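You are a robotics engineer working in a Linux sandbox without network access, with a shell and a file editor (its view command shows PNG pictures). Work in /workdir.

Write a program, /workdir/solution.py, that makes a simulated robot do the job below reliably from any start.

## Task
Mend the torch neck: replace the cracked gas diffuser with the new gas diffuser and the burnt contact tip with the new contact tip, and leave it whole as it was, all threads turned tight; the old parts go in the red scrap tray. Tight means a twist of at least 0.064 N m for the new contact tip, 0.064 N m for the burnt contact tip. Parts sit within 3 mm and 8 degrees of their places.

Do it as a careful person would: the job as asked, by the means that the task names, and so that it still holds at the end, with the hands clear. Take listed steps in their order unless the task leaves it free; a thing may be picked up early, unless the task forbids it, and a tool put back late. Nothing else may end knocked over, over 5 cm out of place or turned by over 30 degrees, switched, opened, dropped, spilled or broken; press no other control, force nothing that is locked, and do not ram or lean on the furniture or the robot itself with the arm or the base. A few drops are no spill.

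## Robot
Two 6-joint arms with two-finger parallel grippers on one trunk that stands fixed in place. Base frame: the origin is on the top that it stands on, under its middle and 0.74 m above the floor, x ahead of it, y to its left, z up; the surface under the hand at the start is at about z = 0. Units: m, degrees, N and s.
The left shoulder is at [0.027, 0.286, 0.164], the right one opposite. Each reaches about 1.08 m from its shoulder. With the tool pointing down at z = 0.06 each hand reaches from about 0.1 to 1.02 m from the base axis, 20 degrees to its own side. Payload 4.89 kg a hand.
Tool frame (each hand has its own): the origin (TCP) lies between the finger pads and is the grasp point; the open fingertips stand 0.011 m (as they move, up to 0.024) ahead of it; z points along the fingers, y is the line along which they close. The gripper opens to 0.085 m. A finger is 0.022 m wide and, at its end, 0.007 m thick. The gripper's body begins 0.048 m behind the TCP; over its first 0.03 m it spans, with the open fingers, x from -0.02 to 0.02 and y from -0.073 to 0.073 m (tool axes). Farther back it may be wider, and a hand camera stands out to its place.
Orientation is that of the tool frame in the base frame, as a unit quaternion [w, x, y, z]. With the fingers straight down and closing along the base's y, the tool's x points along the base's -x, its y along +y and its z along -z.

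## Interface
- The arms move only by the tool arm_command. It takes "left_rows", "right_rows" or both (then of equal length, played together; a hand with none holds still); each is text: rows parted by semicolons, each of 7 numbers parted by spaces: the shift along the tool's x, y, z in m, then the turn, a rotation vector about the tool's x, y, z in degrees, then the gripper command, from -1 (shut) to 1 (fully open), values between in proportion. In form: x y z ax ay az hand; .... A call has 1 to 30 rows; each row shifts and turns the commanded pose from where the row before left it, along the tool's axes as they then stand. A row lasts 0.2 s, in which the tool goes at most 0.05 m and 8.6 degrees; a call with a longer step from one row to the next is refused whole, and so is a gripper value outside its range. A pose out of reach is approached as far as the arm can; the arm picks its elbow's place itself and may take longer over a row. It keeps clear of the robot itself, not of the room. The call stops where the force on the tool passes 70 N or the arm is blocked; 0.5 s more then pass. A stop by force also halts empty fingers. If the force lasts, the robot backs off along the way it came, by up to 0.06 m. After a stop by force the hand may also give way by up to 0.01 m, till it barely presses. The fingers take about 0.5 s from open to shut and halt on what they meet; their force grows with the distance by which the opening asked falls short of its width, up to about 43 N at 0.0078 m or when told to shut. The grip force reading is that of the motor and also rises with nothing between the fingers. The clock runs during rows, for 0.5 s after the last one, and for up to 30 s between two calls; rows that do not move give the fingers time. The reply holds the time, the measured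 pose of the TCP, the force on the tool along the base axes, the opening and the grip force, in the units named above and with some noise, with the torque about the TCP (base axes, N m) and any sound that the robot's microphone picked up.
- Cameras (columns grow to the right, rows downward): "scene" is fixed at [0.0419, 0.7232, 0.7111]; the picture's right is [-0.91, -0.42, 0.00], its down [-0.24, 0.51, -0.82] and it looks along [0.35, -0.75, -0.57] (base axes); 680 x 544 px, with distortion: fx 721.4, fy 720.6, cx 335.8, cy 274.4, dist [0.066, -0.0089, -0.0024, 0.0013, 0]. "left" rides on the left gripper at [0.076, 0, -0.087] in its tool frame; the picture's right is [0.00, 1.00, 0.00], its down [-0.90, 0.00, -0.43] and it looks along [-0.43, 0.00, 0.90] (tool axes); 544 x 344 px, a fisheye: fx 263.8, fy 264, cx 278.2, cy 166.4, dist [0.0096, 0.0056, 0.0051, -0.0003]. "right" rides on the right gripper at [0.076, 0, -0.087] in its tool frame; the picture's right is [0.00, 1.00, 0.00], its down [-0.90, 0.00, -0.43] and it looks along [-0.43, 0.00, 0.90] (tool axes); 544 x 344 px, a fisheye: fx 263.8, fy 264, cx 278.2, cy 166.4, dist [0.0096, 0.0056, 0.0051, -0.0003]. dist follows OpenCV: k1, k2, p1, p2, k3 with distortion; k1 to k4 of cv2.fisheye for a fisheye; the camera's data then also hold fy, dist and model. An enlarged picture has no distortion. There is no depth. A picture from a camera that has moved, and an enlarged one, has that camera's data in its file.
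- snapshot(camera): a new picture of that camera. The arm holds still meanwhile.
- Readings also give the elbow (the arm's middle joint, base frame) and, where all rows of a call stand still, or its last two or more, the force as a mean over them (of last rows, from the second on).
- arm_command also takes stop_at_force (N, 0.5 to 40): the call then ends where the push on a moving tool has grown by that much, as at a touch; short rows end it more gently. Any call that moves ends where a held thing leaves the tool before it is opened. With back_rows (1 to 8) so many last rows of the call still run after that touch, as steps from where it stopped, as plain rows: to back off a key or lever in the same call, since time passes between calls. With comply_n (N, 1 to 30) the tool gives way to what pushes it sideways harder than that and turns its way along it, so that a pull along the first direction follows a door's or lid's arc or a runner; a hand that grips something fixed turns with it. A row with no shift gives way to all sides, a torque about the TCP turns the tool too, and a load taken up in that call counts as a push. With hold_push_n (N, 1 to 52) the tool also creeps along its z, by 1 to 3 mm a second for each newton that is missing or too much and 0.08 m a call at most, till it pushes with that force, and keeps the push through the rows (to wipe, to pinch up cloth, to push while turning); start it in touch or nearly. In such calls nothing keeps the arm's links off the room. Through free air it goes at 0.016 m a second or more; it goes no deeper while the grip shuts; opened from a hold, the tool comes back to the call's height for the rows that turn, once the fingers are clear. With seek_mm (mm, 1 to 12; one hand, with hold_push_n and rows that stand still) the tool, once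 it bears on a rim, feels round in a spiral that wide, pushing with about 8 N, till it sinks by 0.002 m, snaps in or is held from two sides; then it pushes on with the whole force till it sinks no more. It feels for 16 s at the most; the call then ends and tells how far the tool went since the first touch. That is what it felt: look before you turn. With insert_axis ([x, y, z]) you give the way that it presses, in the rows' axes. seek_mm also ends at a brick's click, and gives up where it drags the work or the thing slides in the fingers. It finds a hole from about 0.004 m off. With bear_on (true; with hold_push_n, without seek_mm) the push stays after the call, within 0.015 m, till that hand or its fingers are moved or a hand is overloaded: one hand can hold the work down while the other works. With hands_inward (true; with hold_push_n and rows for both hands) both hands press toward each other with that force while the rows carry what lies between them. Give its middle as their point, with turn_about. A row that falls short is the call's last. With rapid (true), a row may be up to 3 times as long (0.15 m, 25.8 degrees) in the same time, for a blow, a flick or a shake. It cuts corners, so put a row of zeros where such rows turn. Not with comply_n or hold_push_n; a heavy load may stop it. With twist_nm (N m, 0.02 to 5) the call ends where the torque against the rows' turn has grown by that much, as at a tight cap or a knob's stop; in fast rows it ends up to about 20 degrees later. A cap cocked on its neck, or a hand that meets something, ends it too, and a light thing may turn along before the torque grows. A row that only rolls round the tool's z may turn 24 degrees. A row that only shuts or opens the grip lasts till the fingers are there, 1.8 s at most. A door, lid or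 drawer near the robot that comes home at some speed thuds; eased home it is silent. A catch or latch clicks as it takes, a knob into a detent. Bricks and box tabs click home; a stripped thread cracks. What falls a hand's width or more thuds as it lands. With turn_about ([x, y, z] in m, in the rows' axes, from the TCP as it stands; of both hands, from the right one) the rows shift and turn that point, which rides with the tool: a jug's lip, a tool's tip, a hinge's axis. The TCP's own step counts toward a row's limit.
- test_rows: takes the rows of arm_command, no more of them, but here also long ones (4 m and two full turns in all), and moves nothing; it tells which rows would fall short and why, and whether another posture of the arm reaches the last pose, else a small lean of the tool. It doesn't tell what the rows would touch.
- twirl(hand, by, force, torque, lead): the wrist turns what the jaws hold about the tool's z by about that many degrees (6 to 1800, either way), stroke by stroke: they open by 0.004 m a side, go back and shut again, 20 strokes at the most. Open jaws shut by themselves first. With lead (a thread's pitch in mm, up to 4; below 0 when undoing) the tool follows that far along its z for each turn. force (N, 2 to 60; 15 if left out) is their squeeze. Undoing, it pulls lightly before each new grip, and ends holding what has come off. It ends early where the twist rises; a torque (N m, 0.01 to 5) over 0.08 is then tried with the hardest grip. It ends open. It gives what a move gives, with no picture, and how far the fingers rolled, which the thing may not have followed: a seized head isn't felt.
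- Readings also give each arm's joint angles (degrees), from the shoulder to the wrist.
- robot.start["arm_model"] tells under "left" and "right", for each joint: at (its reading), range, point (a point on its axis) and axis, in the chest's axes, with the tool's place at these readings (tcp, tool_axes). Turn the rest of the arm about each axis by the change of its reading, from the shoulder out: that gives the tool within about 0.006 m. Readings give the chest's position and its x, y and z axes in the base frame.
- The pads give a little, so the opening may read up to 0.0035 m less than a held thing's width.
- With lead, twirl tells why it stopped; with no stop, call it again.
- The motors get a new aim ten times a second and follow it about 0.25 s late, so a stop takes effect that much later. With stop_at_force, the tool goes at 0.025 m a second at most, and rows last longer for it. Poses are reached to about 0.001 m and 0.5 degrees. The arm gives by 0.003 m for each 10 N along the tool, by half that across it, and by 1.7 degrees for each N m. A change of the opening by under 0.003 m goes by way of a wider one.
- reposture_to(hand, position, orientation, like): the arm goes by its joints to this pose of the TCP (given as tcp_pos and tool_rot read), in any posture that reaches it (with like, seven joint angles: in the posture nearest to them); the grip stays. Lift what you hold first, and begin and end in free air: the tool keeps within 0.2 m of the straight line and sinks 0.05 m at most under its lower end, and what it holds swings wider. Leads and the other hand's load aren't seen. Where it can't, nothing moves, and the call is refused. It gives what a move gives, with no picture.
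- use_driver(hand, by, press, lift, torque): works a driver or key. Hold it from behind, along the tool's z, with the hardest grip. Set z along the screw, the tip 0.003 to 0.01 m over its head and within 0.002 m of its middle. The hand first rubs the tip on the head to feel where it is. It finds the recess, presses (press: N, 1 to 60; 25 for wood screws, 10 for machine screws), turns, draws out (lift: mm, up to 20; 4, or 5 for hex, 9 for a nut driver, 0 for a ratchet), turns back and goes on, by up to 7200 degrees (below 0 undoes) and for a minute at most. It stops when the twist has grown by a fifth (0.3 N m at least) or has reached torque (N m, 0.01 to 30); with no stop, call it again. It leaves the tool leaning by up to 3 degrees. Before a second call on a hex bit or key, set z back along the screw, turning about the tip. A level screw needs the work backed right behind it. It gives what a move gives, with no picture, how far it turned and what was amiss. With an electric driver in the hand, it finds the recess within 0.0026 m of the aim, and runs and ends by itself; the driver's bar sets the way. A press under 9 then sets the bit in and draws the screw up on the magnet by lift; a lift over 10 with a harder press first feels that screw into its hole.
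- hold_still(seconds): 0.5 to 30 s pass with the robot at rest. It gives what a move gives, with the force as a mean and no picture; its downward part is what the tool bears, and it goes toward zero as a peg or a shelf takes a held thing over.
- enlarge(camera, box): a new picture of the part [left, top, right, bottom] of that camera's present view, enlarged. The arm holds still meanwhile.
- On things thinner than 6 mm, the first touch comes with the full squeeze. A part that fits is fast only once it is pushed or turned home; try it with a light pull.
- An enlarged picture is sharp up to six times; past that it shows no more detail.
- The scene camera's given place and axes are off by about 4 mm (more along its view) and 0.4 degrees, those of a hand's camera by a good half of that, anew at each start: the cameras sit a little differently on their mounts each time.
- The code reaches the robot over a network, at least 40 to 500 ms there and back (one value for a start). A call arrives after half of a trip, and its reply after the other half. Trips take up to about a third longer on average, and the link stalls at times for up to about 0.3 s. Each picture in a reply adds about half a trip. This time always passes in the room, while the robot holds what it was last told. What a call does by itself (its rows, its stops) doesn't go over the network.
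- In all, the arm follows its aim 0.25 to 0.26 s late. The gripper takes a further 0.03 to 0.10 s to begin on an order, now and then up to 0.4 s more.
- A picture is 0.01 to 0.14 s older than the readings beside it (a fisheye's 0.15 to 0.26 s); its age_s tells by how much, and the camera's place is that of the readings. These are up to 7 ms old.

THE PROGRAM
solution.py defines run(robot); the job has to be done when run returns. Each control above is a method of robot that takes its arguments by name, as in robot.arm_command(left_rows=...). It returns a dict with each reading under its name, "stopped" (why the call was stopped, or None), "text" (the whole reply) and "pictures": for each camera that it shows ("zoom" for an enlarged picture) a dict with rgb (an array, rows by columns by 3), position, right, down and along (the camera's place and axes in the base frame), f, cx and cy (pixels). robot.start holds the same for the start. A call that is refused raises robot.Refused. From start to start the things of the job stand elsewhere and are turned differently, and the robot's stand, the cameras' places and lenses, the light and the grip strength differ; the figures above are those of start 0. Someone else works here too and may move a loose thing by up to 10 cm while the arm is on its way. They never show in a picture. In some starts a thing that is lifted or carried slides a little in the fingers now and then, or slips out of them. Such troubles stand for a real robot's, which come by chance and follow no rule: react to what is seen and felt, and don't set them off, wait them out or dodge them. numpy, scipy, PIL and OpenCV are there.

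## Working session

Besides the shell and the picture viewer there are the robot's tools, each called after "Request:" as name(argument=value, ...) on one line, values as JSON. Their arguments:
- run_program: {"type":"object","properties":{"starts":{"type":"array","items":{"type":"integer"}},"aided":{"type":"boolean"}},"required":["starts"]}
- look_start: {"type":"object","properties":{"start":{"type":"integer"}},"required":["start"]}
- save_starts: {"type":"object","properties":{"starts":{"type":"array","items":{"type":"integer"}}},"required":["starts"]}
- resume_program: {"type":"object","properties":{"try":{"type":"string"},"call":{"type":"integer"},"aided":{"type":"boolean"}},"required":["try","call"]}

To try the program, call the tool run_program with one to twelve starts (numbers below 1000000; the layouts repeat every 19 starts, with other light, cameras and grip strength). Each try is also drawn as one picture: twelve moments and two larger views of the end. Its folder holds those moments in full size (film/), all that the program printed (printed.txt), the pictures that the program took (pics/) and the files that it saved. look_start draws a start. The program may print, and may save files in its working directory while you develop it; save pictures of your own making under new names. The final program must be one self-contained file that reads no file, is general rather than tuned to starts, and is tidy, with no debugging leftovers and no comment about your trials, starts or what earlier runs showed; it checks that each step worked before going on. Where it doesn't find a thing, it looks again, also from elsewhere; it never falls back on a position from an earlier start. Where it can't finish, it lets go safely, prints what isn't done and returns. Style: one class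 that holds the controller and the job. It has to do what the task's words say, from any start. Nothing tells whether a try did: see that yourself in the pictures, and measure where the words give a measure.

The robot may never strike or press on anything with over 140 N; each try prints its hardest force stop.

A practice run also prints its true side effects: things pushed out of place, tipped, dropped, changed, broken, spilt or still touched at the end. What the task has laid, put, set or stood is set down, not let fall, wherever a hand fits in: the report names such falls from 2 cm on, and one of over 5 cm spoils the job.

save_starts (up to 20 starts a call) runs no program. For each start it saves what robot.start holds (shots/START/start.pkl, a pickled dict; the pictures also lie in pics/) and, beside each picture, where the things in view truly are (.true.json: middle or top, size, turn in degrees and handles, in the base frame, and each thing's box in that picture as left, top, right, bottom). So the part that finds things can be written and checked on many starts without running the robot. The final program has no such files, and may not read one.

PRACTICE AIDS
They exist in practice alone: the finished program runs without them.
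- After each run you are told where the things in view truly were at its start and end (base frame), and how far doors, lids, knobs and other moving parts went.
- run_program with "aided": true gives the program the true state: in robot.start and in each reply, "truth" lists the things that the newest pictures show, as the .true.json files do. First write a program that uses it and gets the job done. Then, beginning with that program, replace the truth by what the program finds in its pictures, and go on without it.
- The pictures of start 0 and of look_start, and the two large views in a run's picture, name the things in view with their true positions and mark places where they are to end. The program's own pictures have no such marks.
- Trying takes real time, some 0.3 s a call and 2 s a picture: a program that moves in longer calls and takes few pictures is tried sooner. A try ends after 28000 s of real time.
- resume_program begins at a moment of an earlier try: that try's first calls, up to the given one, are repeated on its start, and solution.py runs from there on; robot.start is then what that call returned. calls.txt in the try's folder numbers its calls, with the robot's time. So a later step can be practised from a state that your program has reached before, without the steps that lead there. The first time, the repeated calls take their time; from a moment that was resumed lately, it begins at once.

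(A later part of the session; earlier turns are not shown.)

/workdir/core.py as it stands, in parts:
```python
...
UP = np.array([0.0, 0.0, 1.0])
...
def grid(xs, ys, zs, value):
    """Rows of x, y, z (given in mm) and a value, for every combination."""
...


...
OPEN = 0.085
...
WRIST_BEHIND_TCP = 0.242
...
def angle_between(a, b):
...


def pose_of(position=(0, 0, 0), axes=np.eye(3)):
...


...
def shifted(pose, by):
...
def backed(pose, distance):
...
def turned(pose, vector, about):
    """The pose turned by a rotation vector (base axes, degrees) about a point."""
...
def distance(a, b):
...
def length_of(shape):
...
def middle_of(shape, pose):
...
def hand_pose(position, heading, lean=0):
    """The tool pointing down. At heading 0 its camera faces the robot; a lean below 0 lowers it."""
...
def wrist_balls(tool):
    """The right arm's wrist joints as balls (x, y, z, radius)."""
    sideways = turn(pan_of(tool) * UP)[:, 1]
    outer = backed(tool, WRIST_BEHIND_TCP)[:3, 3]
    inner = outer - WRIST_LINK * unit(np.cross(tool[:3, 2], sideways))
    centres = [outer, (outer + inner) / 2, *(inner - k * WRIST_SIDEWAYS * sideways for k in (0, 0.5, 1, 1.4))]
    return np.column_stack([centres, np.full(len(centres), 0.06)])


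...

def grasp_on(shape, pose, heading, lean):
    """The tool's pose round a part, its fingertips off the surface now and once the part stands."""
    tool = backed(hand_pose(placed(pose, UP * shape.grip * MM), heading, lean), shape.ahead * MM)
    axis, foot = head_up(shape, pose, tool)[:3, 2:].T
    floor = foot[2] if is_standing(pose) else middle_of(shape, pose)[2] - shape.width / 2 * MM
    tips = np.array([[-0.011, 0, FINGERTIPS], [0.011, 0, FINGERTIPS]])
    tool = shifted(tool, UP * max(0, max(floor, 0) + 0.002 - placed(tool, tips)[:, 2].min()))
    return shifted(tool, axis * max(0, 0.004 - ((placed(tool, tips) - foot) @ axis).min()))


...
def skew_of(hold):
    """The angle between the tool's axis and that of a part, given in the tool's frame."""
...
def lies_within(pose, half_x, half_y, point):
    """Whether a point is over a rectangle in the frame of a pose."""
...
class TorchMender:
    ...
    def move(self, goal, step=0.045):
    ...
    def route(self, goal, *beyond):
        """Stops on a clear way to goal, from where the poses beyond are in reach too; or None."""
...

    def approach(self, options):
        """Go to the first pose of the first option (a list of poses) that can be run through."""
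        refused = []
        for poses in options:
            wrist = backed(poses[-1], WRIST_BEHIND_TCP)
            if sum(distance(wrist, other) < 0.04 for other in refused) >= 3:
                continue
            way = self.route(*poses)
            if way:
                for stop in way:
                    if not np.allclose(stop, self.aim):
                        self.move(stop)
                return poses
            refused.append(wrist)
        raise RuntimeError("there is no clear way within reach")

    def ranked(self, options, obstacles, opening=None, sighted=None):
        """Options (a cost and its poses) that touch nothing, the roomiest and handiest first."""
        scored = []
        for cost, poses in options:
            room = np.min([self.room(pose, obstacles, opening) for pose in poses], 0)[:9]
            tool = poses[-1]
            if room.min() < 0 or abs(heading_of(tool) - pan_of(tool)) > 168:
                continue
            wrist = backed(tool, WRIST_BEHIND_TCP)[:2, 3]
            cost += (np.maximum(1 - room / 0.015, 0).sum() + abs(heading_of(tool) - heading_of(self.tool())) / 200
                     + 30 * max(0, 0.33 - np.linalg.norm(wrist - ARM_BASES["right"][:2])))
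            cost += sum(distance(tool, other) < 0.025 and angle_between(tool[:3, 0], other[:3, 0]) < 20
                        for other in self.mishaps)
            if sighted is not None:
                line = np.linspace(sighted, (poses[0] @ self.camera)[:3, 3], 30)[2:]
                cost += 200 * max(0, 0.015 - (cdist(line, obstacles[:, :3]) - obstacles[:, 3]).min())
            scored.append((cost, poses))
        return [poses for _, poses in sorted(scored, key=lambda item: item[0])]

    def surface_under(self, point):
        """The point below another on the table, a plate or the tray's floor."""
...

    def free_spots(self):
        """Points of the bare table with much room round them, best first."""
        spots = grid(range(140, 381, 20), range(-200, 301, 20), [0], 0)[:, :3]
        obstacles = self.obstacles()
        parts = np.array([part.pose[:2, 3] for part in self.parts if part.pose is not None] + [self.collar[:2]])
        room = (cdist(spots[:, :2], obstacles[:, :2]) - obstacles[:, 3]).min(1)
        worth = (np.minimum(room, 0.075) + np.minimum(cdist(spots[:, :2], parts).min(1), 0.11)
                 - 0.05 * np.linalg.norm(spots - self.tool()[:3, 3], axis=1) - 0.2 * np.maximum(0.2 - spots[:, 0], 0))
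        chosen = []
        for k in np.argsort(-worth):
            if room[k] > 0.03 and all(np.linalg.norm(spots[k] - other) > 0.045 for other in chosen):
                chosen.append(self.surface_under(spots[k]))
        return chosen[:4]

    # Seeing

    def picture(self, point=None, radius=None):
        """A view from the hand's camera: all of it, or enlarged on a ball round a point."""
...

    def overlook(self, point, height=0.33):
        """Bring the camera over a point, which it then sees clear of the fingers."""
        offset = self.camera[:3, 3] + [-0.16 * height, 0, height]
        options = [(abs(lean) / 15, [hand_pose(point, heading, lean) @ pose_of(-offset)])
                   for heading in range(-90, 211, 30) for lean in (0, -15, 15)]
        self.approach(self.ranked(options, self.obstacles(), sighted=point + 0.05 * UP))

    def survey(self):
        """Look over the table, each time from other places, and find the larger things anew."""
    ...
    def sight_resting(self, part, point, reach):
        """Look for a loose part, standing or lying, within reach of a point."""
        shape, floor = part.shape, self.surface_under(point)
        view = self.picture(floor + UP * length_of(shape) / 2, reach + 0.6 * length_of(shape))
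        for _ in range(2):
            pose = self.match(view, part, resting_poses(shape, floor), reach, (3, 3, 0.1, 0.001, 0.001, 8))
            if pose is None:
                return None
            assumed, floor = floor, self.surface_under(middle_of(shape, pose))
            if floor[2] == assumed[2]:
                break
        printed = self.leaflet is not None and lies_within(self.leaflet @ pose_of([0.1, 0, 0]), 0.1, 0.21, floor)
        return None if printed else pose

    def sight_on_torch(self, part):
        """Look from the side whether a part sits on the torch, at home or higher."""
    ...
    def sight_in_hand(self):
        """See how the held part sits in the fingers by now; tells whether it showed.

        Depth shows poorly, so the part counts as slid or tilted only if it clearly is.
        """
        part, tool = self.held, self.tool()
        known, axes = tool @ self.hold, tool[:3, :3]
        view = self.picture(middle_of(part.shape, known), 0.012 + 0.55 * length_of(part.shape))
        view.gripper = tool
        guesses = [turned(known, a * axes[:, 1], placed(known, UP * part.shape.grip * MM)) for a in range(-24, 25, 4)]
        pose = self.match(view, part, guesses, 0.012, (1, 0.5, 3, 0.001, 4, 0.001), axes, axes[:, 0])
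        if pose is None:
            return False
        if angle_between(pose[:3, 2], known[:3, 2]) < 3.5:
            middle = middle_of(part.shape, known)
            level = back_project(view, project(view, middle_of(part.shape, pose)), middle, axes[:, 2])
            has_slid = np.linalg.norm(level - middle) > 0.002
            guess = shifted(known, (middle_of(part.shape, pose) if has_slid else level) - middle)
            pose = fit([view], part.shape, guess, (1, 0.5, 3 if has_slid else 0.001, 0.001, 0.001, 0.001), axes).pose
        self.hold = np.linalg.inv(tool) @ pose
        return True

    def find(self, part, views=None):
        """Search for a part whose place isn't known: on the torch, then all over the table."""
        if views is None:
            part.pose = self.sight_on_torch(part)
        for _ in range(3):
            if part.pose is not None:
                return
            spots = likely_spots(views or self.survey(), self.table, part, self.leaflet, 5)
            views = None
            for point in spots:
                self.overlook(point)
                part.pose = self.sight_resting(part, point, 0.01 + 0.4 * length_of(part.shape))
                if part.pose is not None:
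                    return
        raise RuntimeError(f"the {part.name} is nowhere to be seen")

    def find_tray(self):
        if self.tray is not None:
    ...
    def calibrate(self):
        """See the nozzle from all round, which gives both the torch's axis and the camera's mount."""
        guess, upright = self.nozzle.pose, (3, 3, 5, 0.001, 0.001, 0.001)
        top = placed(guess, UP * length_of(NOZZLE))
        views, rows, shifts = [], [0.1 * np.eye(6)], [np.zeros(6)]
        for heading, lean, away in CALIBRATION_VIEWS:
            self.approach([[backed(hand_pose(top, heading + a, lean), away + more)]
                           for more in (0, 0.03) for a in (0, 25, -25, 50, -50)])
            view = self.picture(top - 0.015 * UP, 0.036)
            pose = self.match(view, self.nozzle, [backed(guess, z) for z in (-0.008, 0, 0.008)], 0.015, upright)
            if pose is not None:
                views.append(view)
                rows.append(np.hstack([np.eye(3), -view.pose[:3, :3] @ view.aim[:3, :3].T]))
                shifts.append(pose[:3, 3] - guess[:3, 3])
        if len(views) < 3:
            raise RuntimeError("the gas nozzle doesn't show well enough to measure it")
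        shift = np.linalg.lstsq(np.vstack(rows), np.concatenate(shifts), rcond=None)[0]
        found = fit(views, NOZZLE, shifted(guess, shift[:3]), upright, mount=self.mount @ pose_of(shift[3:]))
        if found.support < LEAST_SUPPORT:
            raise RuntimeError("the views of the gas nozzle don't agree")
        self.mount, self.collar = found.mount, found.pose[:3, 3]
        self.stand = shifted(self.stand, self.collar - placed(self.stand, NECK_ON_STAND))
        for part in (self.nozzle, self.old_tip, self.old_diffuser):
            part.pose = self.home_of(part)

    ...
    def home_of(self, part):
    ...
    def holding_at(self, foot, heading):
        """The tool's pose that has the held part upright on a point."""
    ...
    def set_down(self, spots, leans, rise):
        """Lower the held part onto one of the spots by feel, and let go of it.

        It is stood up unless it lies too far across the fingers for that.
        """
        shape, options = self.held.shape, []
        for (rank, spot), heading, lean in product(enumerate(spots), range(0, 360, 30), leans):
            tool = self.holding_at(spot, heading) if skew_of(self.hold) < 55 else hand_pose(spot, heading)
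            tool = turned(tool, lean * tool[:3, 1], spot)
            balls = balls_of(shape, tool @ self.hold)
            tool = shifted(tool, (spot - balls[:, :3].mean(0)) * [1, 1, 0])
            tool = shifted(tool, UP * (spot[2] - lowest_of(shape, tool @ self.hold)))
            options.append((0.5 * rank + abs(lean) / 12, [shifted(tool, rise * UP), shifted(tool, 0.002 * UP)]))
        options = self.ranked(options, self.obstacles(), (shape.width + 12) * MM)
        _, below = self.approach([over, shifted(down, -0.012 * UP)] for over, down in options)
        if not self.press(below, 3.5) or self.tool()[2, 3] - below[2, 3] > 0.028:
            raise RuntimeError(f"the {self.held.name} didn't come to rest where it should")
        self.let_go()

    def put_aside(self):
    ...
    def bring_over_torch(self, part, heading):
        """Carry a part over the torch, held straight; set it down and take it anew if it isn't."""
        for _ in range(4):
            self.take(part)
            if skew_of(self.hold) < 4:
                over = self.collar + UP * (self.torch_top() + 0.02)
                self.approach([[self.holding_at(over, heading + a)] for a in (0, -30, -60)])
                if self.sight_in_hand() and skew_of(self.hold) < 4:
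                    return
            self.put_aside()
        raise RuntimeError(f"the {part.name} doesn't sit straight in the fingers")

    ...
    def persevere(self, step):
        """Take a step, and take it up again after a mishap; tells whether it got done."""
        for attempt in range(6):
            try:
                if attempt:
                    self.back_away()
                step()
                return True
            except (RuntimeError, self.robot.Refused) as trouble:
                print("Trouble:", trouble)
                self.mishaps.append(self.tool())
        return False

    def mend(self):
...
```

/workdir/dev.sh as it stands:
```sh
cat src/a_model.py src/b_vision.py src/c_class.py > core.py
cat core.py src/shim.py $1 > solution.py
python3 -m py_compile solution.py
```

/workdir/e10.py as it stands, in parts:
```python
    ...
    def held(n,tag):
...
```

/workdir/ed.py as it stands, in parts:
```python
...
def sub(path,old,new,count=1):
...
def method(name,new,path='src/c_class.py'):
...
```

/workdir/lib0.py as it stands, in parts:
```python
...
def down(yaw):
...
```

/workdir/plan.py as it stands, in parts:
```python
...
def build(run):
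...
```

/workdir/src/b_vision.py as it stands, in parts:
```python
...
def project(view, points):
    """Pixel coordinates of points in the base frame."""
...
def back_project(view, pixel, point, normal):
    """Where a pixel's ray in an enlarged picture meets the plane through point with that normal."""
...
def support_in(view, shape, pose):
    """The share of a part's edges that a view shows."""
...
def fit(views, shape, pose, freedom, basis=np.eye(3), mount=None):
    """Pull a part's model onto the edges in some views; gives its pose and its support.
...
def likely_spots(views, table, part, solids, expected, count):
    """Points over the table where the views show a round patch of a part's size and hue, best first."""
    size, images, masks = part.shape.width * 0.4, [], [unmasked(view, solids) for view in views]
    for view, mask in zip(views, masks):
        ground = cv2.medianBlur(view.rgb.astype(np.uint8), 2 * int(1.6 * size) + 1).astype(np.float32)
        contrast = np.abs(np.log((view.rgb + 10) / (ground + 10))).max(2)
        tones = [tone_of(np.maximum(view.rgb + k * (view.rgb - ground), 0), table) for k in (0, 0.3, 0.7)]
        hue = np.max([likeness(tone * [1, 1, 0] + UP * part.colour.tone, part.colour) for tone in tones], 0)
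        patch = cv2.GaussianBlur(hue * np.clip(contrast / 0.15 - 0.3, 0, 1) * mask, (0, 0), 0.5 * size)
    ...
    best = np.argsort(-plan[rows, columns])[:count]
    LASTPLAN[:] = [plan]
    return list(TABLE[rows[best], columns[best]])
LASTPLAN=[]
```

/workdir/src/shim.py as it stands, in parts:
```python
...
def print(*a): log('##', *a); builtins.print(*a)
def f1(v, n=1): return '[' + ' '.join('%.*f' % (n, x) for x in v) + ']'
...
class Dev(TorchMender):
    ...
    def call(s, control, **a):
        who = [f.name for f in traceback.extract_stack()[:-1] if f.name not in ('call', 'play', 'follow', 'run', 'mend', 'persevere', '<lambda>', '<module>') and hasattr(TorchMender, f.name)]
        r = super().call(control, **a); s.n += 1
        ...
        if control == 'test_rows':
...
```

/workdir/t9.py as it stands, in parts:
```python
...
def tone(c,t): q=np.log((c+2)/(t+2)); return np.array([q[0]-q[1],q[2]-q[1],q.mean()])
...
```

View /workdir/pics/a.png

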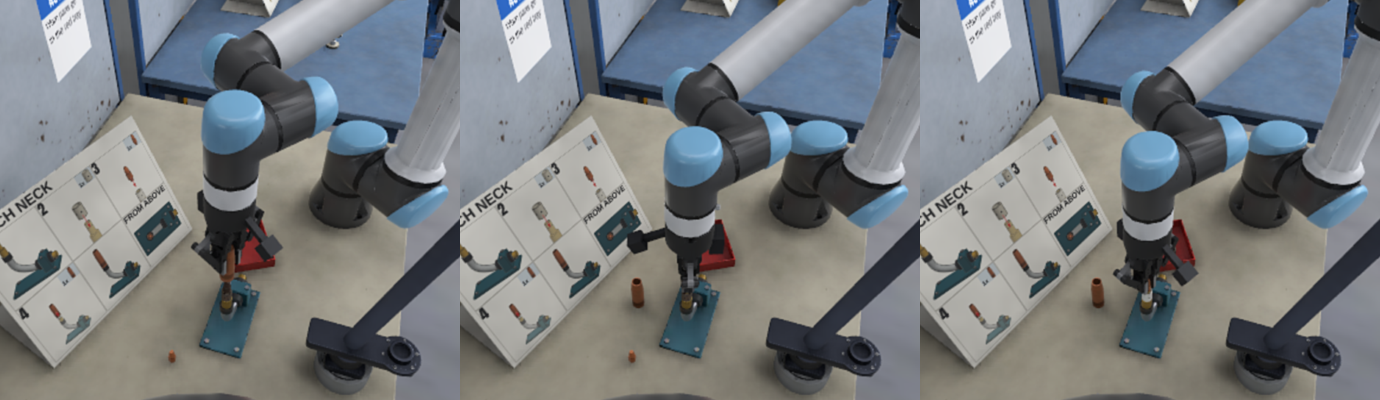

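```bash
cd /workdir && cat > e6.py <<'E'
from ed import *
sub(A,'for k in (0, 0.5, 1, 1.4))]','for k in (0, 0.5, 1.05))]')
sub(A,'''def grasp_on(''','''def sight_gap(eye, point, obstacles):
    """How far the line from an eye to a point keeps off the obstacles."""
    line = np.linspace(point, eye, 60)[2:]
    return (cdist(line, obstacles[:, :3]) - obstacles[:, 3]).min()


def grasp_on(''')
sub(C,'''                line = np.linspace(sighted, (poses[0] @ self.camera)[:3, 3], 30)[2:]
                cost += 200 * max(0, 0.015 - (cdist(line, obstacles[:, :3]) - obstacles[:, 3]).min())
''','''                cost += 200 * max(0, 0.015 - sight_gap((poses[0] @ self.camera)[:3, 3], sighted, obstacles))
''')
sub(C,'''        printed = self.leaflet is not None and lies_within(self.leaflet @ pose_of([0.1, 0, 0]), 0.1, 0.21, floor)
        return None if printed else pose
''','''        return pose if sight_gap(view.pose[:3, 3], middle_of(shape, pose), self.obstacles(part)) > 0.002 else None
''')
method('approach','''
    def approach(self, options, needed=True):
        """Go to the first pose of the first option (a list of poses) that can be run through."""
        refused = []
        for poses in options:
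            wrist = backed(poses[-1], WRIST_BEHIND_TCP)
            if sum(distance(wrist, other) < 0.04 for other in refused) >= 3:
                continue
            way = self.route(*poses)
            if way:
                for stop in way:
                    if not np.allclose(stop, self.aim):
                        self.move(stop)
                return poses
            refused.append(wrist)
        if needed:
            raise RuntimeError("there is no clear way within reach")
        return None
''')
sub(C,'''            self.approach([[backed(hand_pose(top, heading + a, lean), away + more)]
                           for more in (0, 0.03) for a in (0, 25, -25, 50, -50)])
''','''            options = [[backed(hand_pose(top, heading + a, lean), away + more)]
                       for more in (0, 0.03) for a in (0, 25, -25, 50, -50)]
            if not self.approach(options, needed=False):
                continue
''')
method('overlook','''
    def overlook(self, point, height=0.33, needed=True):
        """Bring the camera over a point, which it then sees clear of the fingers."""
        offset = self.camera[:3, 3] + [-0.16 * height, 0, height]
        options = [(abs(lean) / 15, [hand_pose(point, heading, lean) @ pose_of(-offset)])
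                   for heading in range(-90, 211, 30) for lean in (0, -15, 15)]
        return self.approach(self.ranked(options, self.obstacles(), sighted=point + 0.02 * UP), needed)
''')
method('find','''
    def find(self, part, views=None):
        """Search for a part whose place isn't known: on the torch, then all over the table."""
        expected = self.mishaps[-1][:3, 3] if self.mishaps else self.collar
        if views is None:
            part.pose = self.sight_on_torch(part)
        for _ in range(3):
            if part.pose is not None:
                return
            spots = likely_spots(views or self.survey(), self.table, part, self.obstacles(), expected, 6)
            views = None
            for point in spots:
                if part.pose is None and self.overlook(point, needed=False):
                    part.pose = self.sight_resting(part, point, 0.01 + 0.4 * length_of(part.shape))
        if part.pose is None:
            raise RuntimeError(f"the {part.name} is nowhere to be seen")
''')
method('free_spots','''
    def free_spots(self):
        """Points of the bare table with much room round them, best first."""
        spots = grid(range(140, 401, 20), range(-200, 301, 20), [0], 0)[:, :3]
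        obstacles = self.obstacles()
        apart = cdist(spots[:, :2], obstacles[:, :2]) - obstacles[:, 3]
        room, headroom = apart.min(1), apart[:, obstacles[:, 2] > 0.08].min(1)
        poses = [part.pose for part in self.parts if part.pose is not None] + self.mishaps
        shunned = cdist(spots[:, :2], [self.collar[:2], *(pose[:2, 3] for pose in poses)]).min(1)
        worth = (np.minimum(room, 0.075) + 0.4 * np.minimum(headroom, 0.2) + np.minimum(shunned, 0.11)
                 - 0.05 * np.linalg.norm(spots - self.tool()[:3, 3], axis=1) - 0.2 * np.maximum(0.2 - spots[:, 0], 0))
        chosen = []
        for k in np.argsort(-worth):
            if room[k] > 0.03 and all(np.linalg.norm(spots[k] - other) > 0.045 for other in chosen):
                chosen.append(self.surface_under(spots[k]))
        return chosen[:4]
''')
sub(C,'''        It is stood up unless it lies too far across the fingers for that.
''','''        It is stood up, leaning as little as may be, or else laid down.
''')
sub(C,'''product(enumerate(spots), range(0, 360, 30), leans):
            tool = self.holding_at(spot, heading) if skew_of(self.hold) < 55 else hand_pose(spot, heading)
            tool = turned(tool, lean * tool[:3, 1], spot)
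''','''product(enumerate(spots), range(0, 360, 30), [*leans, -90, 90]):
            tool = self.holding_at(spot, heading)
            tool = turned(tool, lean * tool[:3, 1], spot)
            if angle_between(-UP, tool[:3, 2]) > 65:
                continue
''')
sub(C,'''            self.put_aside()
        raise RuntimeError(f"the {part.name} doesn't sit straight''','''            self.mishaps.append(self.tool())
            self.put_aside()
        raise RuntimeError(f"the {part.name} doesn't sit straight''')
sub(C,'''        if angle_between(pose[:3, 2], known[:3, 2]) < 3.5:
            middle = middle_of(part.shape, known)
            level = back_project(view, project(view, middle_of(part.shape, pose)), middle, axes[:, 2])
            has_slid = np.linalg.norm(level - middle) > 0.002
            guess = shifted(known, (middle_of(part.shape, pose) if has_slid else level) - middle)
            pose = fit([view], part.shape, guess, (1, 0.5, 3 if has_slid else 0.001, 0.001, 0.001, 0.001), axes).pose
        self.hold = np.linalg.inv(tool) @ pose
''','''        middle = middle_of(part.shape, known)
        level = back_project(view, project(view, middle_of(part.shape, pose)), middle, axes[:, 2])
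        has_slid = np.linalg.norm(level - middle) > 0.002
        guess = shifted(known, (middle_of(part.shape, pose) if has_slid else level) - middle)
        untilted = fit([view], part.shape, guess, (1, 0.5, 3 if has_slid else 0.001, 0.001, 0.001, 0.001), axes)
        has_tilted = (angle_between(pose[:3, 2], known[:3, 2]) > 3.5
                      and support_in(view, part.shape, pose) > untilted.support + 0.06)
        self.hold = np.linalg.inv(tool) @ (pose if has_tilted else untilted.pose)
''')
s=open(B).read().replace('    LASTPLAN[:] = [plan]\n','').replace('LASTPLAN=[]\n','').replace('LASTPLAN=[]',''); open(B,'w').write(s.rstrip('\n')+'\n')
E
python3 e6.py; sh dev.sh; tail -5 src/b_vision.py; cat > p5.py <<'E'
from plan import *
import glob
for r in sorted(glob.glob('runs/025*')):
    m=build(r); m.aim=hand_pose(m.collar+0.14*UP,0); m.tool=lambda hand='right': m.aim
    m.old_tip.pose=m.home_of(m.old_tip)
    print(r[5:],(m.collar[:2]*1e3).round(),[tuple((s[:2]*1e3).round().astype(int).tolist()) for s in m.free_spots()])
E
python3 p5.py
```

```text
    plan = from_above(views, images, 0.018) / np.maximum(from_above(views, masks, 0.018), 0.6)
    plan *= 1 + np.exp(-(np.linalg.norm((TABLE - expected)[..., :2], axis=2) / 0.25) ** 2)
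    rows, columns = np.nonzero((plan == cv2.dilate(plan, np.ones((13, 13)))) & (plan > 0.2))
    best = np.argsort(-plan[rows, columns])[:count]
    return list(TABLE[rows[best], columns[best]])
025_start192 [224.  50.] [(220, -180), (280, -140), (280, -200), (360, 300)]
025_start196 [275.  -1.] [(380, 300), (320, 300), (160, 160), (380, -200)]
025_start197 [276.  -0.] [(400, 280), (340, 300), (400, 220), (360, -200)]
025_start198 [275.  -1.] [(380, 300), (400, 240), (320, 300), (400, 180)]
025_start199 [275. 101.] [(400, 300), (400, 240), (180, -160), (200, -100)]
025_start200 [226.  50.] [(340, -120), (360, -60), (400, -200), (360, 0)]
025_start201 [225. -50.] [(140, -200), (140, 240), (280, 40), (140, 180)]
025_start202 [275.   1.] [(340, -200), (400, 260), (360, 300), (280, -200)]
025_start203 [274. -51.] [(320, 260), (360, 300), (260, 260), (400, 260)]
025_start205 [225.   1.] [(360, 260), (400, 300), (360, 200), (320, 300)]
025_start206 [274.  -0.] [(160, 160), (160, 100), (180, -140), (320, -200)]
025_start208 [275.  99.] [(200, -160), (240, -200), (180, -100), (160, 200)]
```

```bash
cd /workdir && python3 - <<'E'
from ed import *
sub(C,'0.4 * np.minimum(headroom, 0.2)','0.4 * np.minimum(headroom, 0.17)')
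sub(C,'- 0.05 * np.linalg.norm(spots','- 0.08 * np.linalg.norm(spots')
E
cat > drop.py <<'E'

_call = Dev.call
_dropped = {}
def _dcall(s, control, **a):
    if not _dropped:
        _dropped['rng'] = np.random.default_rng(int(abs(s.robot.start['right_tcp_pos'][0]) * 1e4) + SEED)
        _dropped['todo'] = set(_dropped['rng'].choice(NAMES, NDROP, replace=False))
    names = [f.name for f in traceback.extract_stack()]
    if control == 'arm_command' and s.held and 'approach' in names and s.held.name in _dropped['todo'] and _dropped['rng'].random() < 0.6:
        _dropped['todo'].discard(s.held.name)
        rows = a['right_rows'].split(';'); k = int(_dropped['rng'].integers(1, len(rows) + 1))
        r = _call(s, control, right_rows=';'.join(rows[:k]))
        print('DROP', s.held.name, f1(s.tool()[:3, 3] * 1000, 0))
        _call(s, control, right_rows='0 0 0 0 0 0 %.3f' % (2 * (r['right_gripper_width'] + 0.004) / OPEN - 1))
        return dict(_call(s, control, right_rows='0 0 0 0 0 0 -1'), stopped='dropped')
    return _call(s, control, **a)
Dev.call = _dcall
SEED, NDROP = 1, 2
NAMES = ['gas nozzle', 'burnt contact tip', 'cracked gas diffuser', 'new contact tip', 'new gas diffuser']
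E
sed -i "s/'<lambda>', '<module>')/'<lambda>', '<module>', '_dcall')/" src/shim.py; sh dev.sh drop.py; cat > rep.sh <<'E'
grep -v "settle/move\|approach/move\|set_fingers\|let_go/move\|pick_up/move\|reach_round/press\|SCAN\|test_rows" $1/out.txt | sed 's/tone.*err/err/; s/ F \[/ F[/; s/Tz [-0-9.]* //' | cut -c1-150
E
```

```text
(no output)
```

Request:
run_program(starts=[200,201,207,190,191,199,203,206], aided=true)

```text
start 200: the program ran to its end; ended at 692 s after 371 calls; force stops 0; side effects: none; picture: runs/026_start200/film.png
truly, at the start (base frame, m): new gas diffuser middle [0.165, 0.044, 0.009], turned -89.0 degrees; new contact tip middle [0.041, 0.242, 0.019], turned -141.0 degrees; gas nozzle middle [0.225, 0.05, 0.152], turned -90.0 degrees; burnt contact tip middle [0.225, 0.05, 0.169], turned -90.0 degrees; red scrap tray top [0.248, -0.223, 0.004], turned -116.0 degrees; leaflet middle [0.564, 0.011, 0.133], turned -72.0 degrees; electrode carton middle [0.64, 0.52, 0.02], turned -86.0 degrees
truly, at the end (base frame, m): new gas diffuser middle [0.225, 0.05, 0.146], turned 26.0 degrees; new contact tip middle [0.225, 0.05, 0.169], turned 155.0 degrees; gas nozzle middle [0.225, 0.05, 0.151], turned -100.0 degrees; cracked gas diffuser middle [0.235, -0.242, 0.013], turned 150.0 degrees; burnt contact tip middle [0.264, -0.195, 0.01], turned 150.0 degrees; red scrap tray top [0.248, -0.223, 0.004], turned -116.0 degrees; red scrap tray middle [0.248, -0.223, 0.013], turned -116.0 degrees; leaflet middle [0.564, 0.011, 0.133], turned -72.0 degrees
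DROP cracked gas diffuser [289 -152 230]
Trouble: the cracked gas diffuser slipped out of the fingers
DROP new contact tip [185 91 191]
Trouble: the new contact tip slipped out of the fingers
The torch neck is mended.
calls 371 pics 48 time 692.2 real 1018

start 201: the program ran to its end; ended at 909 s after 435 calls; force stops 0; side effects: none; picture: runs/026_start201/film.png
truly, at the start (base frame, m): new gas diffuser middle [0.116, 0.081, 0.011], turned -81.0 degrees; new contact tip middle [0.26, 0.28, 0.019], turned 49.0 degrees; gas nozzle middle [0.225, -0.05, 0.152], turned -90.0 degrees; burnt contact tip middle [0.225, -0.05, 0.169], turned -90.0 degrees; red scrap tray top [0.35, -0.265, 0.004], turned -97.0 degrees; leaflet middle [0.445, 0.072, 0.133], turned -100.0 degrees; red scrap tray middle [0.35, -0.265, 0.013], turned -97.0 degrees
truly, at the end (base frame, m): new gas diffuser middle [0.225, -0.05, 0.146], turned 39.0 degrees; new contact tip middle [0.225, -0.05, 0.169], turned -153.0 degrees; gas nozzle middle [0.225, -0.05, 0.151], turned -74.0 degrees; cracked gas diffuser middle [0.354, -0.244, 0.015], turned 0.0 degrees; burnt contact tip middle [0.349, -0.284, 0.023], turned -177.0 degrees; red scrap tray top [0.35, -0.265, 0.004], turned -97.0 degrees; leaflet middle [0.445, 0.072, 0.133], turned -100.0 degrees; red scrap tray middle [0.35, -0.265, 0.013], turned -97.0 degrees
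Trouble: the new gas diffuser isn't where it was
DROP new gas diffuser [168 55 166]
Trouble: the new gas diffuser slipped out of the fingers
Trouble: the new gas diffuser slipped out of the fingers
The torch neck is mended.
calls 435 pics 60 time 908.8 real 1286

start 207: the program ran to its end; ended at 597 s after 303 calls; force stops 0; side effects: none; picture: runs/026_start207/film.png
truly, at the start (base frame, m): new gas diffuser middle [0.191, 0.173, 0.011], turned -61.0 degrees; new contact tip middle [0.301, 0.176, 0.019], turned -173.0 degrees; gas nozzle middle [0.275, 0.1, 0.152], turned -90.0 degrees; burnt contact tip middle [0.275, 0.1, 0.169], turned -90.0 degrees; red scrap tray top [0.284, -0.167, 0.004], turned -68.0 degrees; leaflet middle [0.501, 0.155, 0.133], turned -96.0 degrees; electrode carton middle [0.69, 0.57, 0.02], turned -86.0 degrees; red scrap tray middle [0.284, -0.167, 0.013], turned -68.0 degrees
truly, at the end (base frame, m): new gas diffuser middle [0.275, 0.1, 0.146], turned -73.0 degrees; new contact tip middle [0.275, 0.1, 0.169], turned -86.0 degrees; gas nozzle middle [0.275, 0.1, 0.151], turned -100.0 degrees; cracked gas diffuser middle [0.276, -0.149, 0.013], turned -150.0 degrees; burnt contact tip middle [0.293, -0.187, 0.023], turned -88.0 degrees; red scrap tray top [0.284, -0.167, 0.004], turned -68.0 degrees; leaflet middle [0.501, 0.155, 0.133], turned -96.0 degrees; red scrap tray middle [0.284, -0.167, 0.013], turned -68.0 degrees
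DROP cracked gas diffuser [299 -113 234]
Trouble: the cracked gas diffuser slipped out of the fingers
DROP new gas diffuser [190 172 131]
Trouble: the new gas diffuser slipped out of the fingers
The torch neck is mended.
calls 303 pics 41 time 597.3 real 854

start 190: the program ran to its end; ended at 549 s after 258 calls; force stops 0; side effects: none; picture: runs/026_start190/film.png
truly, at the start (base frame, m): new gas diffuser middle [0.372, 0.123, 0.011], turned 70.0 degrees; new contact tip middle [0.192, -0.014, 0.019], turned -63.0 degrees; gas nozzle middle [0.275, 0.05, 0.152], turned -90.0 degrees; burnt contact tip middle [0.275, 0.05, 0.169], turned -90.0 degrees; red scrap tray top [0.175, -0.141, 0.004], turned -63.0 degrees; leaflet middle [0.576, 0.067, 0.133], turned -107.0 degrees
truly, at the end (base frame, m): new gas diffuser middle [0.275, 0.05, 0.146], turned 43.0 degrees; new contact tip middle [0.275, 0.05, 0.169], turned 150.0 degrees; gas nozzle middle [0.275, 0.05, 0.151], turned -100.0 degrees; cracked gas diffuser middle [0.187, -0.16, 0.015], turned -120.0 degrees; burnt contact tip middle [0.168, -0.121, 0.023], turned -90.0 degrees; red scrap tray top [0.175, -0.141, 0.004], turned -63.0 degrees; red scrap tray middle [0.175, -0.141, 0.013], turned -63.0 degrees; leaflet middle [0.576, 0.067, 0.133], turned -107.0 degrees
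DROP cracked gas diffuser [182 -147 115]
Trouble: the cracked gas diffuser slipped out of the fingers
The torch neck is mended.
calls 258 pics 34 time 548.6 real 814

start 191: the program ran to its end; ended at 372 s after 366 calls; force stops 0; side effects: neck nozzle on the floor; picture: runs/026_start191/film.png
truly, at the start (base frame, m): new gas diffuser middle [0.347, 0.031, 0.011], turned 159.0 degrees; new contact tip middle [0.104, 0.135, 0.019], turned -149.0 degrees; gas nozzle middle [0.275, -0.05, 0.152], turned -90.0 degrees; burnt contact tip middle [0.275, -0.05, 0.169], turned -90.0 degrees; red scrap tray top [0.368, -0.273, 0.004], turned -79.0 degrees; leaflet middle [0.51, 0.03, 0.133], turned -96.0 degrees; red scrap tray middle [0.368, -0.273, 0.013], turned -79.0 degrees
truly, at the end (base frame, m): new gas diffuser middle [0.347, 0.031, 0.011], turned 159.0 degrees; new contact tip middle [0.104, 0.135, 0.019], turned -149.0 degrees; gas nozzle middle [0.188, 0.731, -0.727], turned -107.0 degrees; cracked gas diffuser middle [0.275, -0.05, 0.146], turned -90.0 degrees; burnt contact tip middle [0.275, -0.05, 0.169], turned -90.0 degrees; red scrap tray top [0.368, -0.273, 0.004], turned -79.0 degrees; electrode carton middle [0.69, 0.42, 0.02], turned -86.0 degrees; leaflet middle [0.51, 0.03, 0.133], turned -96.0 degrees
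DROP gas nozzle [275 82 281]
Trouble: the gas nozzle slipped out of the fingers
Trouble: the gas nozzle is nowhere to be seen
Trouble: there is no clear way within reach
Trouble: there is no clear way within reach
Trouble: there is no clear way within reach
Trouble: there is no clear way within reach
Trouble: there is no clear way within reach
Trouble: there is no clear way within reach
Trouble: there is no clear way within reach
Trouble: there is no clear way within reach
Trouble: there is no clear way within reach
Trouble: there is no clear way within reach
Not done: take the gas nozzle off; scrap the burnt contact tip; scrap the cracked gas diffuser; fit the new gas diffuser; screw the new contact tip in; put the gas nozzle back on
calls 366 pics 43 time 371.9 real 626

start 199: the program ran to its end; ended at 579 s after 252 calls; force stops 0; side effects: none; picture: runs/026_start199/film.png
truly, at the start (base frame, m): new gas diffuser middle [0.364, 0.126, 0.011], turned -11.0 degrees; new contact tip middle [0.391, 0.079, 0.019], turned -173.0 degrees; gas nozzle middle [0.275, 0.1, 0.152], turned -90.0 degrees; burnt contact tip middle [0.275, 0.1, 0.169], turned -90.0 degrees; red scrap tray top [0.313, -0.139, 0.004], turned -104.0 degrees; leaflet middle [0.63, 0.109, 0.133], turned -93.0 degrees
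truly, at the end (base frame, m): new gas diffuser middle [0.275, 0.1, 0.146], turned -112.0 degrees; new contact tip middle [0.275, 0.1, 0.169], turned -41.0 degrees; gas nozzle middle [0.275, 0.1, 0.151], turned -100.0 degrees; cracked gas diffuser middle [0.32, -0.119, 0.015], turned -180.0 degrees; burnt contact tip middle [0.307, -0.162, 0.023], turned -122.0 degrees; red scrap tray top [0.313, -0.139, 0.004], turned -104.0 degrees; red scrap tray middle [0.313, -0.139, 0.013], turned -104.0 degrees
DROP new contact tip [389 78 201]
Trouble: the new contact tip slipped out of the fingers
The torch neck is mended.
calls 252 pics 33 time 578.9 real 800

start 203: the program ran to its end; ended at 573 s after 277 calls; force stops 0; side effects: none; picture: runs/026_start203/film.png
truly, at the start (base frame, m): new gas diffuser middle [0.343, 0.128, 0.011], turned -115.0 degrees; new contact tip middle [0.299, 0.056, 0.019], turned -122.0 degrees; gas nozzle middle [0.275, -0.05, 0.152], turned -90.0 degrees; burnt contact tip middle [0.275, -0.05, 0.169], turned -90.0 degrees; red scrap tray top [0.208, -0.29, 0.004], turned -113.0 degrees; leaflet middle [0.516, -0.101, 0.133], turned -92.0 degrees
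truly, at the end (base frame, m): new gas diffuser middle [0.275, -0.05, 0.146], turned 117.0 degrees; new contact tip middle [0.275, -0.05, 0.169], turned -37.0 degrees; gas nozzle middle [0.275, -0.05, 0.151], turned -106.0 degrees; cracked gas diffuser middle [0.195, -0.319, 0.015], turned -89.0 degrees; burnt contact tip middle [0.23, -0.262, 0.01], turned -33.0 degrees; red scrap tray top [0.208, -0.29, 0.004], turned -113.0 degrees; leaflet middle [0.516, -0.101, 0.133], turned -92.0 degrees; red scrap tray middle [0.208, -0.29, 0.013], turned -113.0 degrees
DROP gas nozzle [275 -50 282]
Trouble: the gas nozzle slipped out of the fingers
DROP new gas diffuser [344 128 130]
Trouble: the new gas diffuser slipped out of the fingers
The torch neck is mended.
calls 277 pics 35 time 573.3 real 813

start 206: the program ran to its end; ended at 723 s after 308 calls; force stops 0; side effects: none; picture: runs/026_start206/film.png
truly, at the start (base frame, m): new gas diffuser middle [0.323, 0.259, 0.011], turned -143.0 degrees; new contact tip middle [0.167, -0.029, 0.019], turned -54.0 degrees; gas nozzle middle [0.275, 0.0, 0.152], turned -90.0 degrees; burnt contact tip middle [0.275, 0.0, 0.169], turned -90.0 degrees; red scrap tray top [0.19, -0.264, 0.004], turned -107.0 degrees; leaflet middle [0.513, 0.023, 0.133], turned -93.0 degrees
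truly, at the end (base frame, m): new gas diffuser middle [0.275, 0.0, 0.146], turned -152.0 degrees; new contact tip middle [0.275, 0.0, 0.169], turned 87.0 degrees; gas nozzle middle [0.275, 0.0, 0.151], turned -100.0 degrees; cracked gas diffuser middle [0.183, -0.292, 0.015], turned -105.0 degrees; burnt contact tip middle [0.207, -0.233, 0.01], turned 154.0 degrees; red scrap tray top [0.19, -0.265, 0.004], turned -107.0 degrees; leaflet middle [0.513, 0.023, 0.133], turned -93.0 degrees; red scrap tray middle [0.19, -0.265, 0.013], turned -107.0 degrees
DROP cracked gas diffuser [241 -157 222]
Trouble: the cracked gas diffuser slipped out of the fingers
DROP new gas diffuser [322 259 119]
Trouble: the new gas diffuser slipped out of the fingers
The torch neck is mended.
calls 308 pics 42 time 723.2 real 996
```

```bash
cd /workdir && sh rep.sh runs/026_start201 | grep -A48 -m1 "## DROP" | grep -v "FAIL"; echo; grep -v SCAN runs/026_start191/out.txt | grep -B7 -A6 -m1 "no clear way" | cut -c1-220; tail -8 runs/026_start191/out.txt | cut -c1-220
```

```text
## DROP new gas diffuser [168 55 166]
## Trouble: the new gas diffuser slipped out of the fingers
169 386 back_away/press [168.6 55.6 225.3] h90 l0 F[-0.2 0.1 -0.2] w 29.9     
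   MATCH 31 new gas diffuser OK sup [0.70 0.46 0.44 0.41] [160.0 41.6 10.1] tilt 90.0 err [-0.0 -0.4 1.1] tilt 90 0.3s
   MATCH 32 new gas diffuser OK sup [0.69 0.50 0.38 0.35] [160.4 42.2 10.0] tilt 90.0 err [0.4 0.2 1.0] tilt 90 0.2s
   MATCH 33 new gas diffuser OK sup [0.79 0.79 0.70 0.68] [168.5 52.9 37.8] tilt 93.8 err [0.5 0.9 2.8] tilt 90 0.2s
   HOLD new gas diffuser True [0.7 0.0 24.7] -> [2.5 0.1 23.5] skew 48.9
214 457 put_aside/set_down/press [124.2 -192.0 29.4] h-30 l49 F[-0.3 0.5 1.7] w 18.4 foot -112.6 STOP14   
   MATCH 34 new gas diffuser OK sup [0.90 0.27 0.26 0.26] [141.4 -201.5 11.4] tilt 0.0 err [1.4 0.5 -0.6] tilt 176 0.4s
   MATCH 35 new gas diffuser OK sup [0.90 0.25 0.27 0.24] [141.1 -201.4 11.5] tilt 0.0 err [1.1 0.6 -0.5] tilt 176 0.3s
   MATCH 36 new gas diffuser OK sup [0.73 0.58 0.49 0.73] [147.5 -195.4 41.3] tilt 0.3 err [0.5 0.6 0.3] tilt 180 0.3s
   HOLD new gas diffuser True [-1.6 -0.0 20.3] -> [-1.7 -0.1 20.3] skew 23.9
248 506 put_aside/set_down/press [280.5 45.8 30.7] h90 l24 F[-0.2 0.5 0.5] w 18.6 foot -113.1 STOP15   
   MATCH 37 new gas diffuser OK sup [0.81 0.40 0.37 0.30] [280.9 39.3 11.5] tilt 0.0 err [0.9 0.3 0.5] tilt 180 0.4s
## Trouble: the new gas diffuser slipped out of the fingers
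262 531 back_away/press [280.7 39.9 120.8] h90 l0 F[0.4 0.7 -0.1] w 30.2     
   MATCH 44 new gas diffuser OK sup [0.61 0.56 0.43 0.35] [302.5 23.4 10.0] tilt 90.0 err [-0.5 0.4 1.0] tilt 90 0.4s
   MATCH 45 new gas diffuser OK sup [0.74 0.46 0.54 0.36] [302.8 23.9 10.0] tilt 90.0 err [-0.2 0.9 1.0] tilt 90 0.3s
   MATCH 46 new gas diffuser OK sup [0.66 0.61 0.60 0.58] [294.1 31.6 35.7] tilt 94.0 err [1.1 0.6 -0.3] tilt 90 0.2s
   HOLD new gas diffuser True [-0.1 0.0 24.7] -> [2.2 -0.8 24.7] skew 44.8
310 607 put_aside/set_down/press [303.3 180.7 31.2] h0 l45 F[-0.3 0.5 0.6] w 18.7 foot -112.5 STOP14   
   MATCH 47 new gas diffuser OK sup [0.83 0.39 0.41 0.29] [322.1 181.5 11.5] tilt 0.0 err [1.1 0.5 0.5] tilt 0 0.2s
   MATCH 48 new gas diffuser OK sup [0.84 0.38 0.38 0.29] [322.2 181.5 11.5] tilt 0.0 err [1.2 0.5 0.5] tilt 0 0.4s
   MATCH 49 new gas diffuser OK sup [0.71 0.70 0.58 0.72] [316.9 182.2 43.5] tilt 0.8 err [-0.1 0.2 0.5] tilt 1 0.3s
   HOLD new gas diffuser True [1.0 0.0 18.8] -> [1.0 0.5 18.8] skew 12.2
332 643 put_aside/set_down/press [221.5 218.7 27.5] h120 l12 F[-0.2 -0.5 0.0] w 18.5 foot -115.7 STOP16   
   MATCH 50 new gas diffuser OK sup [0.79 0.40 0.28 0.24] [221.0 220.7 11.5] tilt 0.0 err [-0.0 0.7 0.5] tilt 0 0.4s
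   MATCH 51 new gas diffuser OK sup [0.80 0.39 0.39 0.25] [220.9 220.6 11.5] tilt 0.0 err [-0.1 0.6 0.5] tilt 0 0.3s
   MATCH 52 new gas diffuser OK sup [0.70 0.70 0.51 0.43] [226.4 -50.0 188.0] tilt 2.9 err [0.4 1.0 0.0] tilt 0 0.3s
   HOLD new gas diffuser True [-0.4 -0.0 18.2] -> [-1.4 -0.3 18.2] skew 0.1
355 678 fit_diffuser/lower_onto_torch/press [224.8 -50.1 164.5] h50 l0 F[0.4 0.1 0.4] w 18.3 foot 21.7 STOP11   
   MATCH 53 new gas diffuser OK sup [0.71 0.70] [225.3 -49.6 146.5] tilt 0.0 err [0.3 0.4 0.5] tilt 0 0.2s
   MATCH 54 new contact tip OK sup [0.74 0.74 0.74 0.74] [260.6 280.3 18.9] tilt 0.0 err [0.6 0.3 -0.1] tilt 0 0.8s
   MATCH 55 new contact tip OK sup [0.77 0.77 0.77 0.40] [225.6 -49.3 195.1] tilt 0.4 err [-0.4 -0.3 0.1] tilt 0 0.5s
   HOLD new contact tip True [0.1 0.0 14.4] -> [1.0 -0.5 14.4] skew 0.3
380 717 fit_tip/lower_onto_torch/press [224.7 -50.1 189.1] h207 l0 F[-0.6 0.1 1.1] w 12.7 foot 42.7 STOP4   
381 724 fit_tip/start_thread [225.3 -50.3 188.1] h-33 l0 F[-5.2 0.1 3.1] w 12.7 foot 41.7    
382 726 fit_tip/start_thread [224.8 -50.5 187.8] h-113 l0 F[-2.2 2.6 2.9] w 12.7 foot 41.4    
383 728 fit_tip/start_thread/press [224.9 -50.6 187.8] h-113 l0 F[-2.9 2.0 0.2] w 12.7 foot 41.4 STOP5   
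390 806 fit_tip/twirl [225.3 -49.5 185.3] h-103 l1 F[-0.6 -0.1 0.3] w 19.6    1070.0 
391 827 fit_tip/twirl [225.1 -49.9 185.0] h85 l1 F[-0.3 0.1 0.0] w 19.6  the twist at the wrist rose to the torque asked for  41.0 
393 830 fit_tip/move [225.9 -49.3 227.9] h85 l1 F[-0.2 -0.3 0.3] w 27.5     
   MATCH 56 new contact tip OK sup [0.71 0.71 0.62 0.71] [225.1 -49.5 169.9] tilt 0.0 err [0.1 0.5 0.9] tilt 0 0.4s
   MATCH 57 gas nozzle OK sup [0.72 0.17 0.16 0.16] [140.2 239.7 39.1] tilt 0.0 err [0.2 0.7 0.1] tilt 0 0.9s
   MATCH 58 gas nozzle OK sup [0.75 0.53 0.26 0.47] [226.1 -48.1 245.6] tilt 0.4 err [0.1 0.9 0.6] tilt 0 0.5s

322 test_rows right hand would fall short: row 1, 2, 3, 4 (row 1: joint 3 at its end (1 is at the shoulder); short by 0.03 m and 0.0 degrees; another posture of the arm reach
323 test_rows right hand would fall short: row 1, 2, 3 (row 1: joint 3 at its end (1 is at the shoulder); short by 0.03 m and 0.0 degrees; another posture of the arm reaches 
324 test_rows right hand would fall short: row 1, 2, 3, 4 (row 1: joint 3 at its end (1 is at the shoulder); short by 0.03 m and 0.0 degrees; another posture of the arm reach
325 test_rows right hand would fall short: row 1, 2, 3, 4 (row 1: joint 3 at its end (1 is at the shoulder); short by 0.03 m and 0.0 degrees; another posture of the arm reach
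326 test_rows right hand would fall short: row 1 (row 1: joint 3 at its end (1 is at the shoulder); short by 0.026 m and 0.0 degrees; another posture of the arm reaches the l
327 test_rows right hand would fall short: row 1 (row 1: joint 3 at its end (1 is at the shoulder); short by 0.026 m and 0.0 degrees; another posture of the arm reaches the l
328 test_rows right hand would fall short: row 1 (row 1: joint 3 at its end (1 is at the shoulder); short by 0.026 m and 0.0 degrees; another posture of the arm reaches the l
## Trouble: there is no clear way within reach
330 333 back_away/set_fingers [659.6 273.2 243.1] h90 l15 F [0.8 0.2 0.4] Tz 0.01 w 50.4     
331 335 back_away/press [657.7 263.6 267.0] h90 l15 F [0.8 0.4 -0.1] Tz 0.02 w 50.4     
332 test_rows right hand would fall short: row 1, 2 (row 1: joint 3 at its end (1 is at the shoulder); short by 0.042 m and 0.0 degrees; another posture of the arm reaches th
333 test_rows right hand would fall short: row 1, 2 (row 1: joint 3 at its end (1 is at the shoulder); short by 0.042 m and 0.0 degrees; another posture of the arm reaches th
334 test_rows right hand would fall short: row 1, 2 (row 1: joint 3 at its end (1 is at the shoulder); short by 0.042 m and 0.0 degrees; another posture of the arm reaches th
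335 test_rows right hand would fall short: row 1, 2 (row 1: joint 3 at its end (1 is at the shoulder); short by 0.042 m and 0.0 degrees; another posture of the arm reaches th
362 368 back_away/set_fingers [653.7 246.4 312.0] h90 l16 F [0.5 1.3 0.7] Tz 0.01 w 84.9     
363 test_rows right hand would fall short: row 1 (row 1: joint 3 at its end (1 is at the shoulder); short by 0.02 m and 0.0 degrees; no clear posture reaches the last pose fr
## Trouble: there is no clear way within reach
365 372 back_away/set_fingers [653.7 246.4 312.0] h90 l16 F [1.1 -0.1 1.2] Tz 0.02 w 84.9     
366 test_rows right hand would fall short: row 1 (row 1: joint 3 at its end (1 is at the shoulder); short by 0.02 m and 0.0 degrees; no clear posture reaches the last pose fr
## Trouble: there is no clear way within reach
## Not done: take the gas nozzle off; scrap the burnt contact tip; scrap the cracked gas diffuser; fit the new gas diffuser; screw the new contact tip in; put the gas nozzle back on
## calls 366 pics 43 time 371.9 real 626
```

```bash
cd /workdir && grep -A9 "MATCH 37" runs/026_start201/out.txt | cut -c1-250; grep -n "^25[0-9]\|^26[0-2]" runs/026_start201/calls.txt | cut -c1-200 | tail -7; echo; grep -A8 "MATCH 33" runs/026_start201/out.txt | cut -c1-150;  grep -v "SCAN\|test_rows" runs/026_start191/out.txt | grep -B6 -m1 "no clear way" | cut -c1-150;
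```

```text
   MATCH 37 new gas diffuser OK sup [0.81 0.40 0.37 0.30] [280.9 39.3 11.5] tilt 0.0 tone [-0.01 0.02 -0.21] err [0.9 0.3 0.5] tilt 180 0.4s
256 519 pick_up/reach_round/press [280.7 40.0 29.2] h90 l0 F [-0.5 -0.1 -0.8] Tz 0.03 w 33.3     
257 520 reach_round/settle/move [280.6 39.9 29.2] h90 l0 F [0.9 0.1 0.1] Tz 0.02 w 33.3     
258 522 pick_up/grip/set_fingers [280.6 39.9 29.2] h90 l0 F [-0.1 -0.7 -0.1] Tz -0.01 w 18.4     
259 523 take/pick_up/move [280.5 39.7 61.2] h90 l0 F [-0.8 1.2 -0.4] Tz -0.02 w 0.0 foot -81.1    
## Trouble: the new gas diffuser slipped out of the fingers
261 528 back_away/set_fingers [280.5 39.6 61.0] h90 l0 F [0.7 0.1 0.8] Tz -0.02 w 30.2     
262 531 back_away/press [280.7 39.9 120.8] h90 l0 F [0.4 0.7 -0.1] Tz 0.03 w 30.2     
264 533 sight_on_torch/approach/move [280.1 39.3 199.0] h90 l0 F [0.4 0.6 0.2] Tz -0.02 w 30.2     
265 536 sight_on_torch/approach/move [213.5 -71.1 198.9] h60 l25 F [-0.8 1.1 0.4] Tz 0.02 w 30.2     
256:256 519.1 s arm_command
257:257 520.2 s arm_command
258:258 521.5 s arm_command
259:259 523.4 s arm_command
260:260 526.2 s hold_still
261:261 527.7 s arm_command
262:262 531.2 s arm_command

   MATCH 33 new gas diffuser OK sup [0.79 0.79 0.70 0.68] [168.5 52.9 37.8] tilt 93.8 tone [-0.02 0.05 -0.16] err [0.5 0.9 2.8] tilt 90 0.2s
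   HOLD new gas diffuser True [0.7 0.0 24.7] -> [2.5 0.1 23.5] skew 48.9
211 446 set_down/approach/move [177.5 67.5 199.9] h55 l45 F [0.1 -1.2 0.0] Tz 0.03 w 18.4 foot 72.1    
212 452 set_down/approach/move [125.9 -192.5 199.1] h-30 l49 F [-0.3 0.8 -0.2] Tz -0.03 w 18.4 foot 57.2    
213 454 set_down/approach/move [123.5 -192.2 53.9] h-30 l49 F [0.2 -0.1 0.3] Tz 0.04 w 18.4 foot -88.0    
214 457 put_aside/set_down/press [124.2 -192.0 29.4] h-30 l49 F [-0.3 0.5 1.7] Tz 0.03 w 18.4 foot -112.6 STOP14   
215 459 set_down/let_go/set_fingers [124.3 -192.0 29.3] h-30 l49 F [0.3 -0.2 0.0] Tz -0.01 w 31.3     
216 460 set_down/let_go/move [109.9 -183.2 44.9] h-30 l49 F [-0.2 -0.8 -0.6] Tz -0.01 w 31.3     
217 462 take/pick_up/set_fingers [109.5 -182.9 45.2] h-30 l49 F [-0.4 0.1 -0.1] Tz -0.02 w 32.8     
288 296 overlook/approach/move [635.0 -147.9 243.5] h90 l0 F [0.3 0.1 0.8] Tz 0.01 w 40.2     
   MATCH 40 gas nozzle FAIL sup [0.03 0.17 0.20 0.18] [604.1 -146.6 13.3] tilt 90.0 tone [0.00 -0.04 -0.24] err [416.1 -877.6 740.3] tilt 90 2.2s
292 303 overlook/approach/move [664.2 85.6 242.8] h90 l0 F [1.0 -0.7 -0.3] Tz 0.00 w 40.2     
   MATCH 41 gas nozzle FAIL sup [0.21 0.20 0.21 0.06] [621.2 29.1 13.3] tilt 90.0 tone [0.00 -0.04 -0.48] err [433.2 -701.9 740.3] tilt 90 2.3s
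302 310 overlook/approach/move [659.9 272.5 243.0] h90 l15 F [-0.5 0.1 -0.2] Tz -0.01 w 40.2     
   MATCH 42 gas nozzle FAIL sup [0.18 0.30 0.31 0.20] [695.5 370.0 13.3] tilt 90.0 tone [-0.03 0.07 0.11] err [507.5 -361.0 740.3] tilt 90 2.1s
## Trouble: there is no clear way within reach
```

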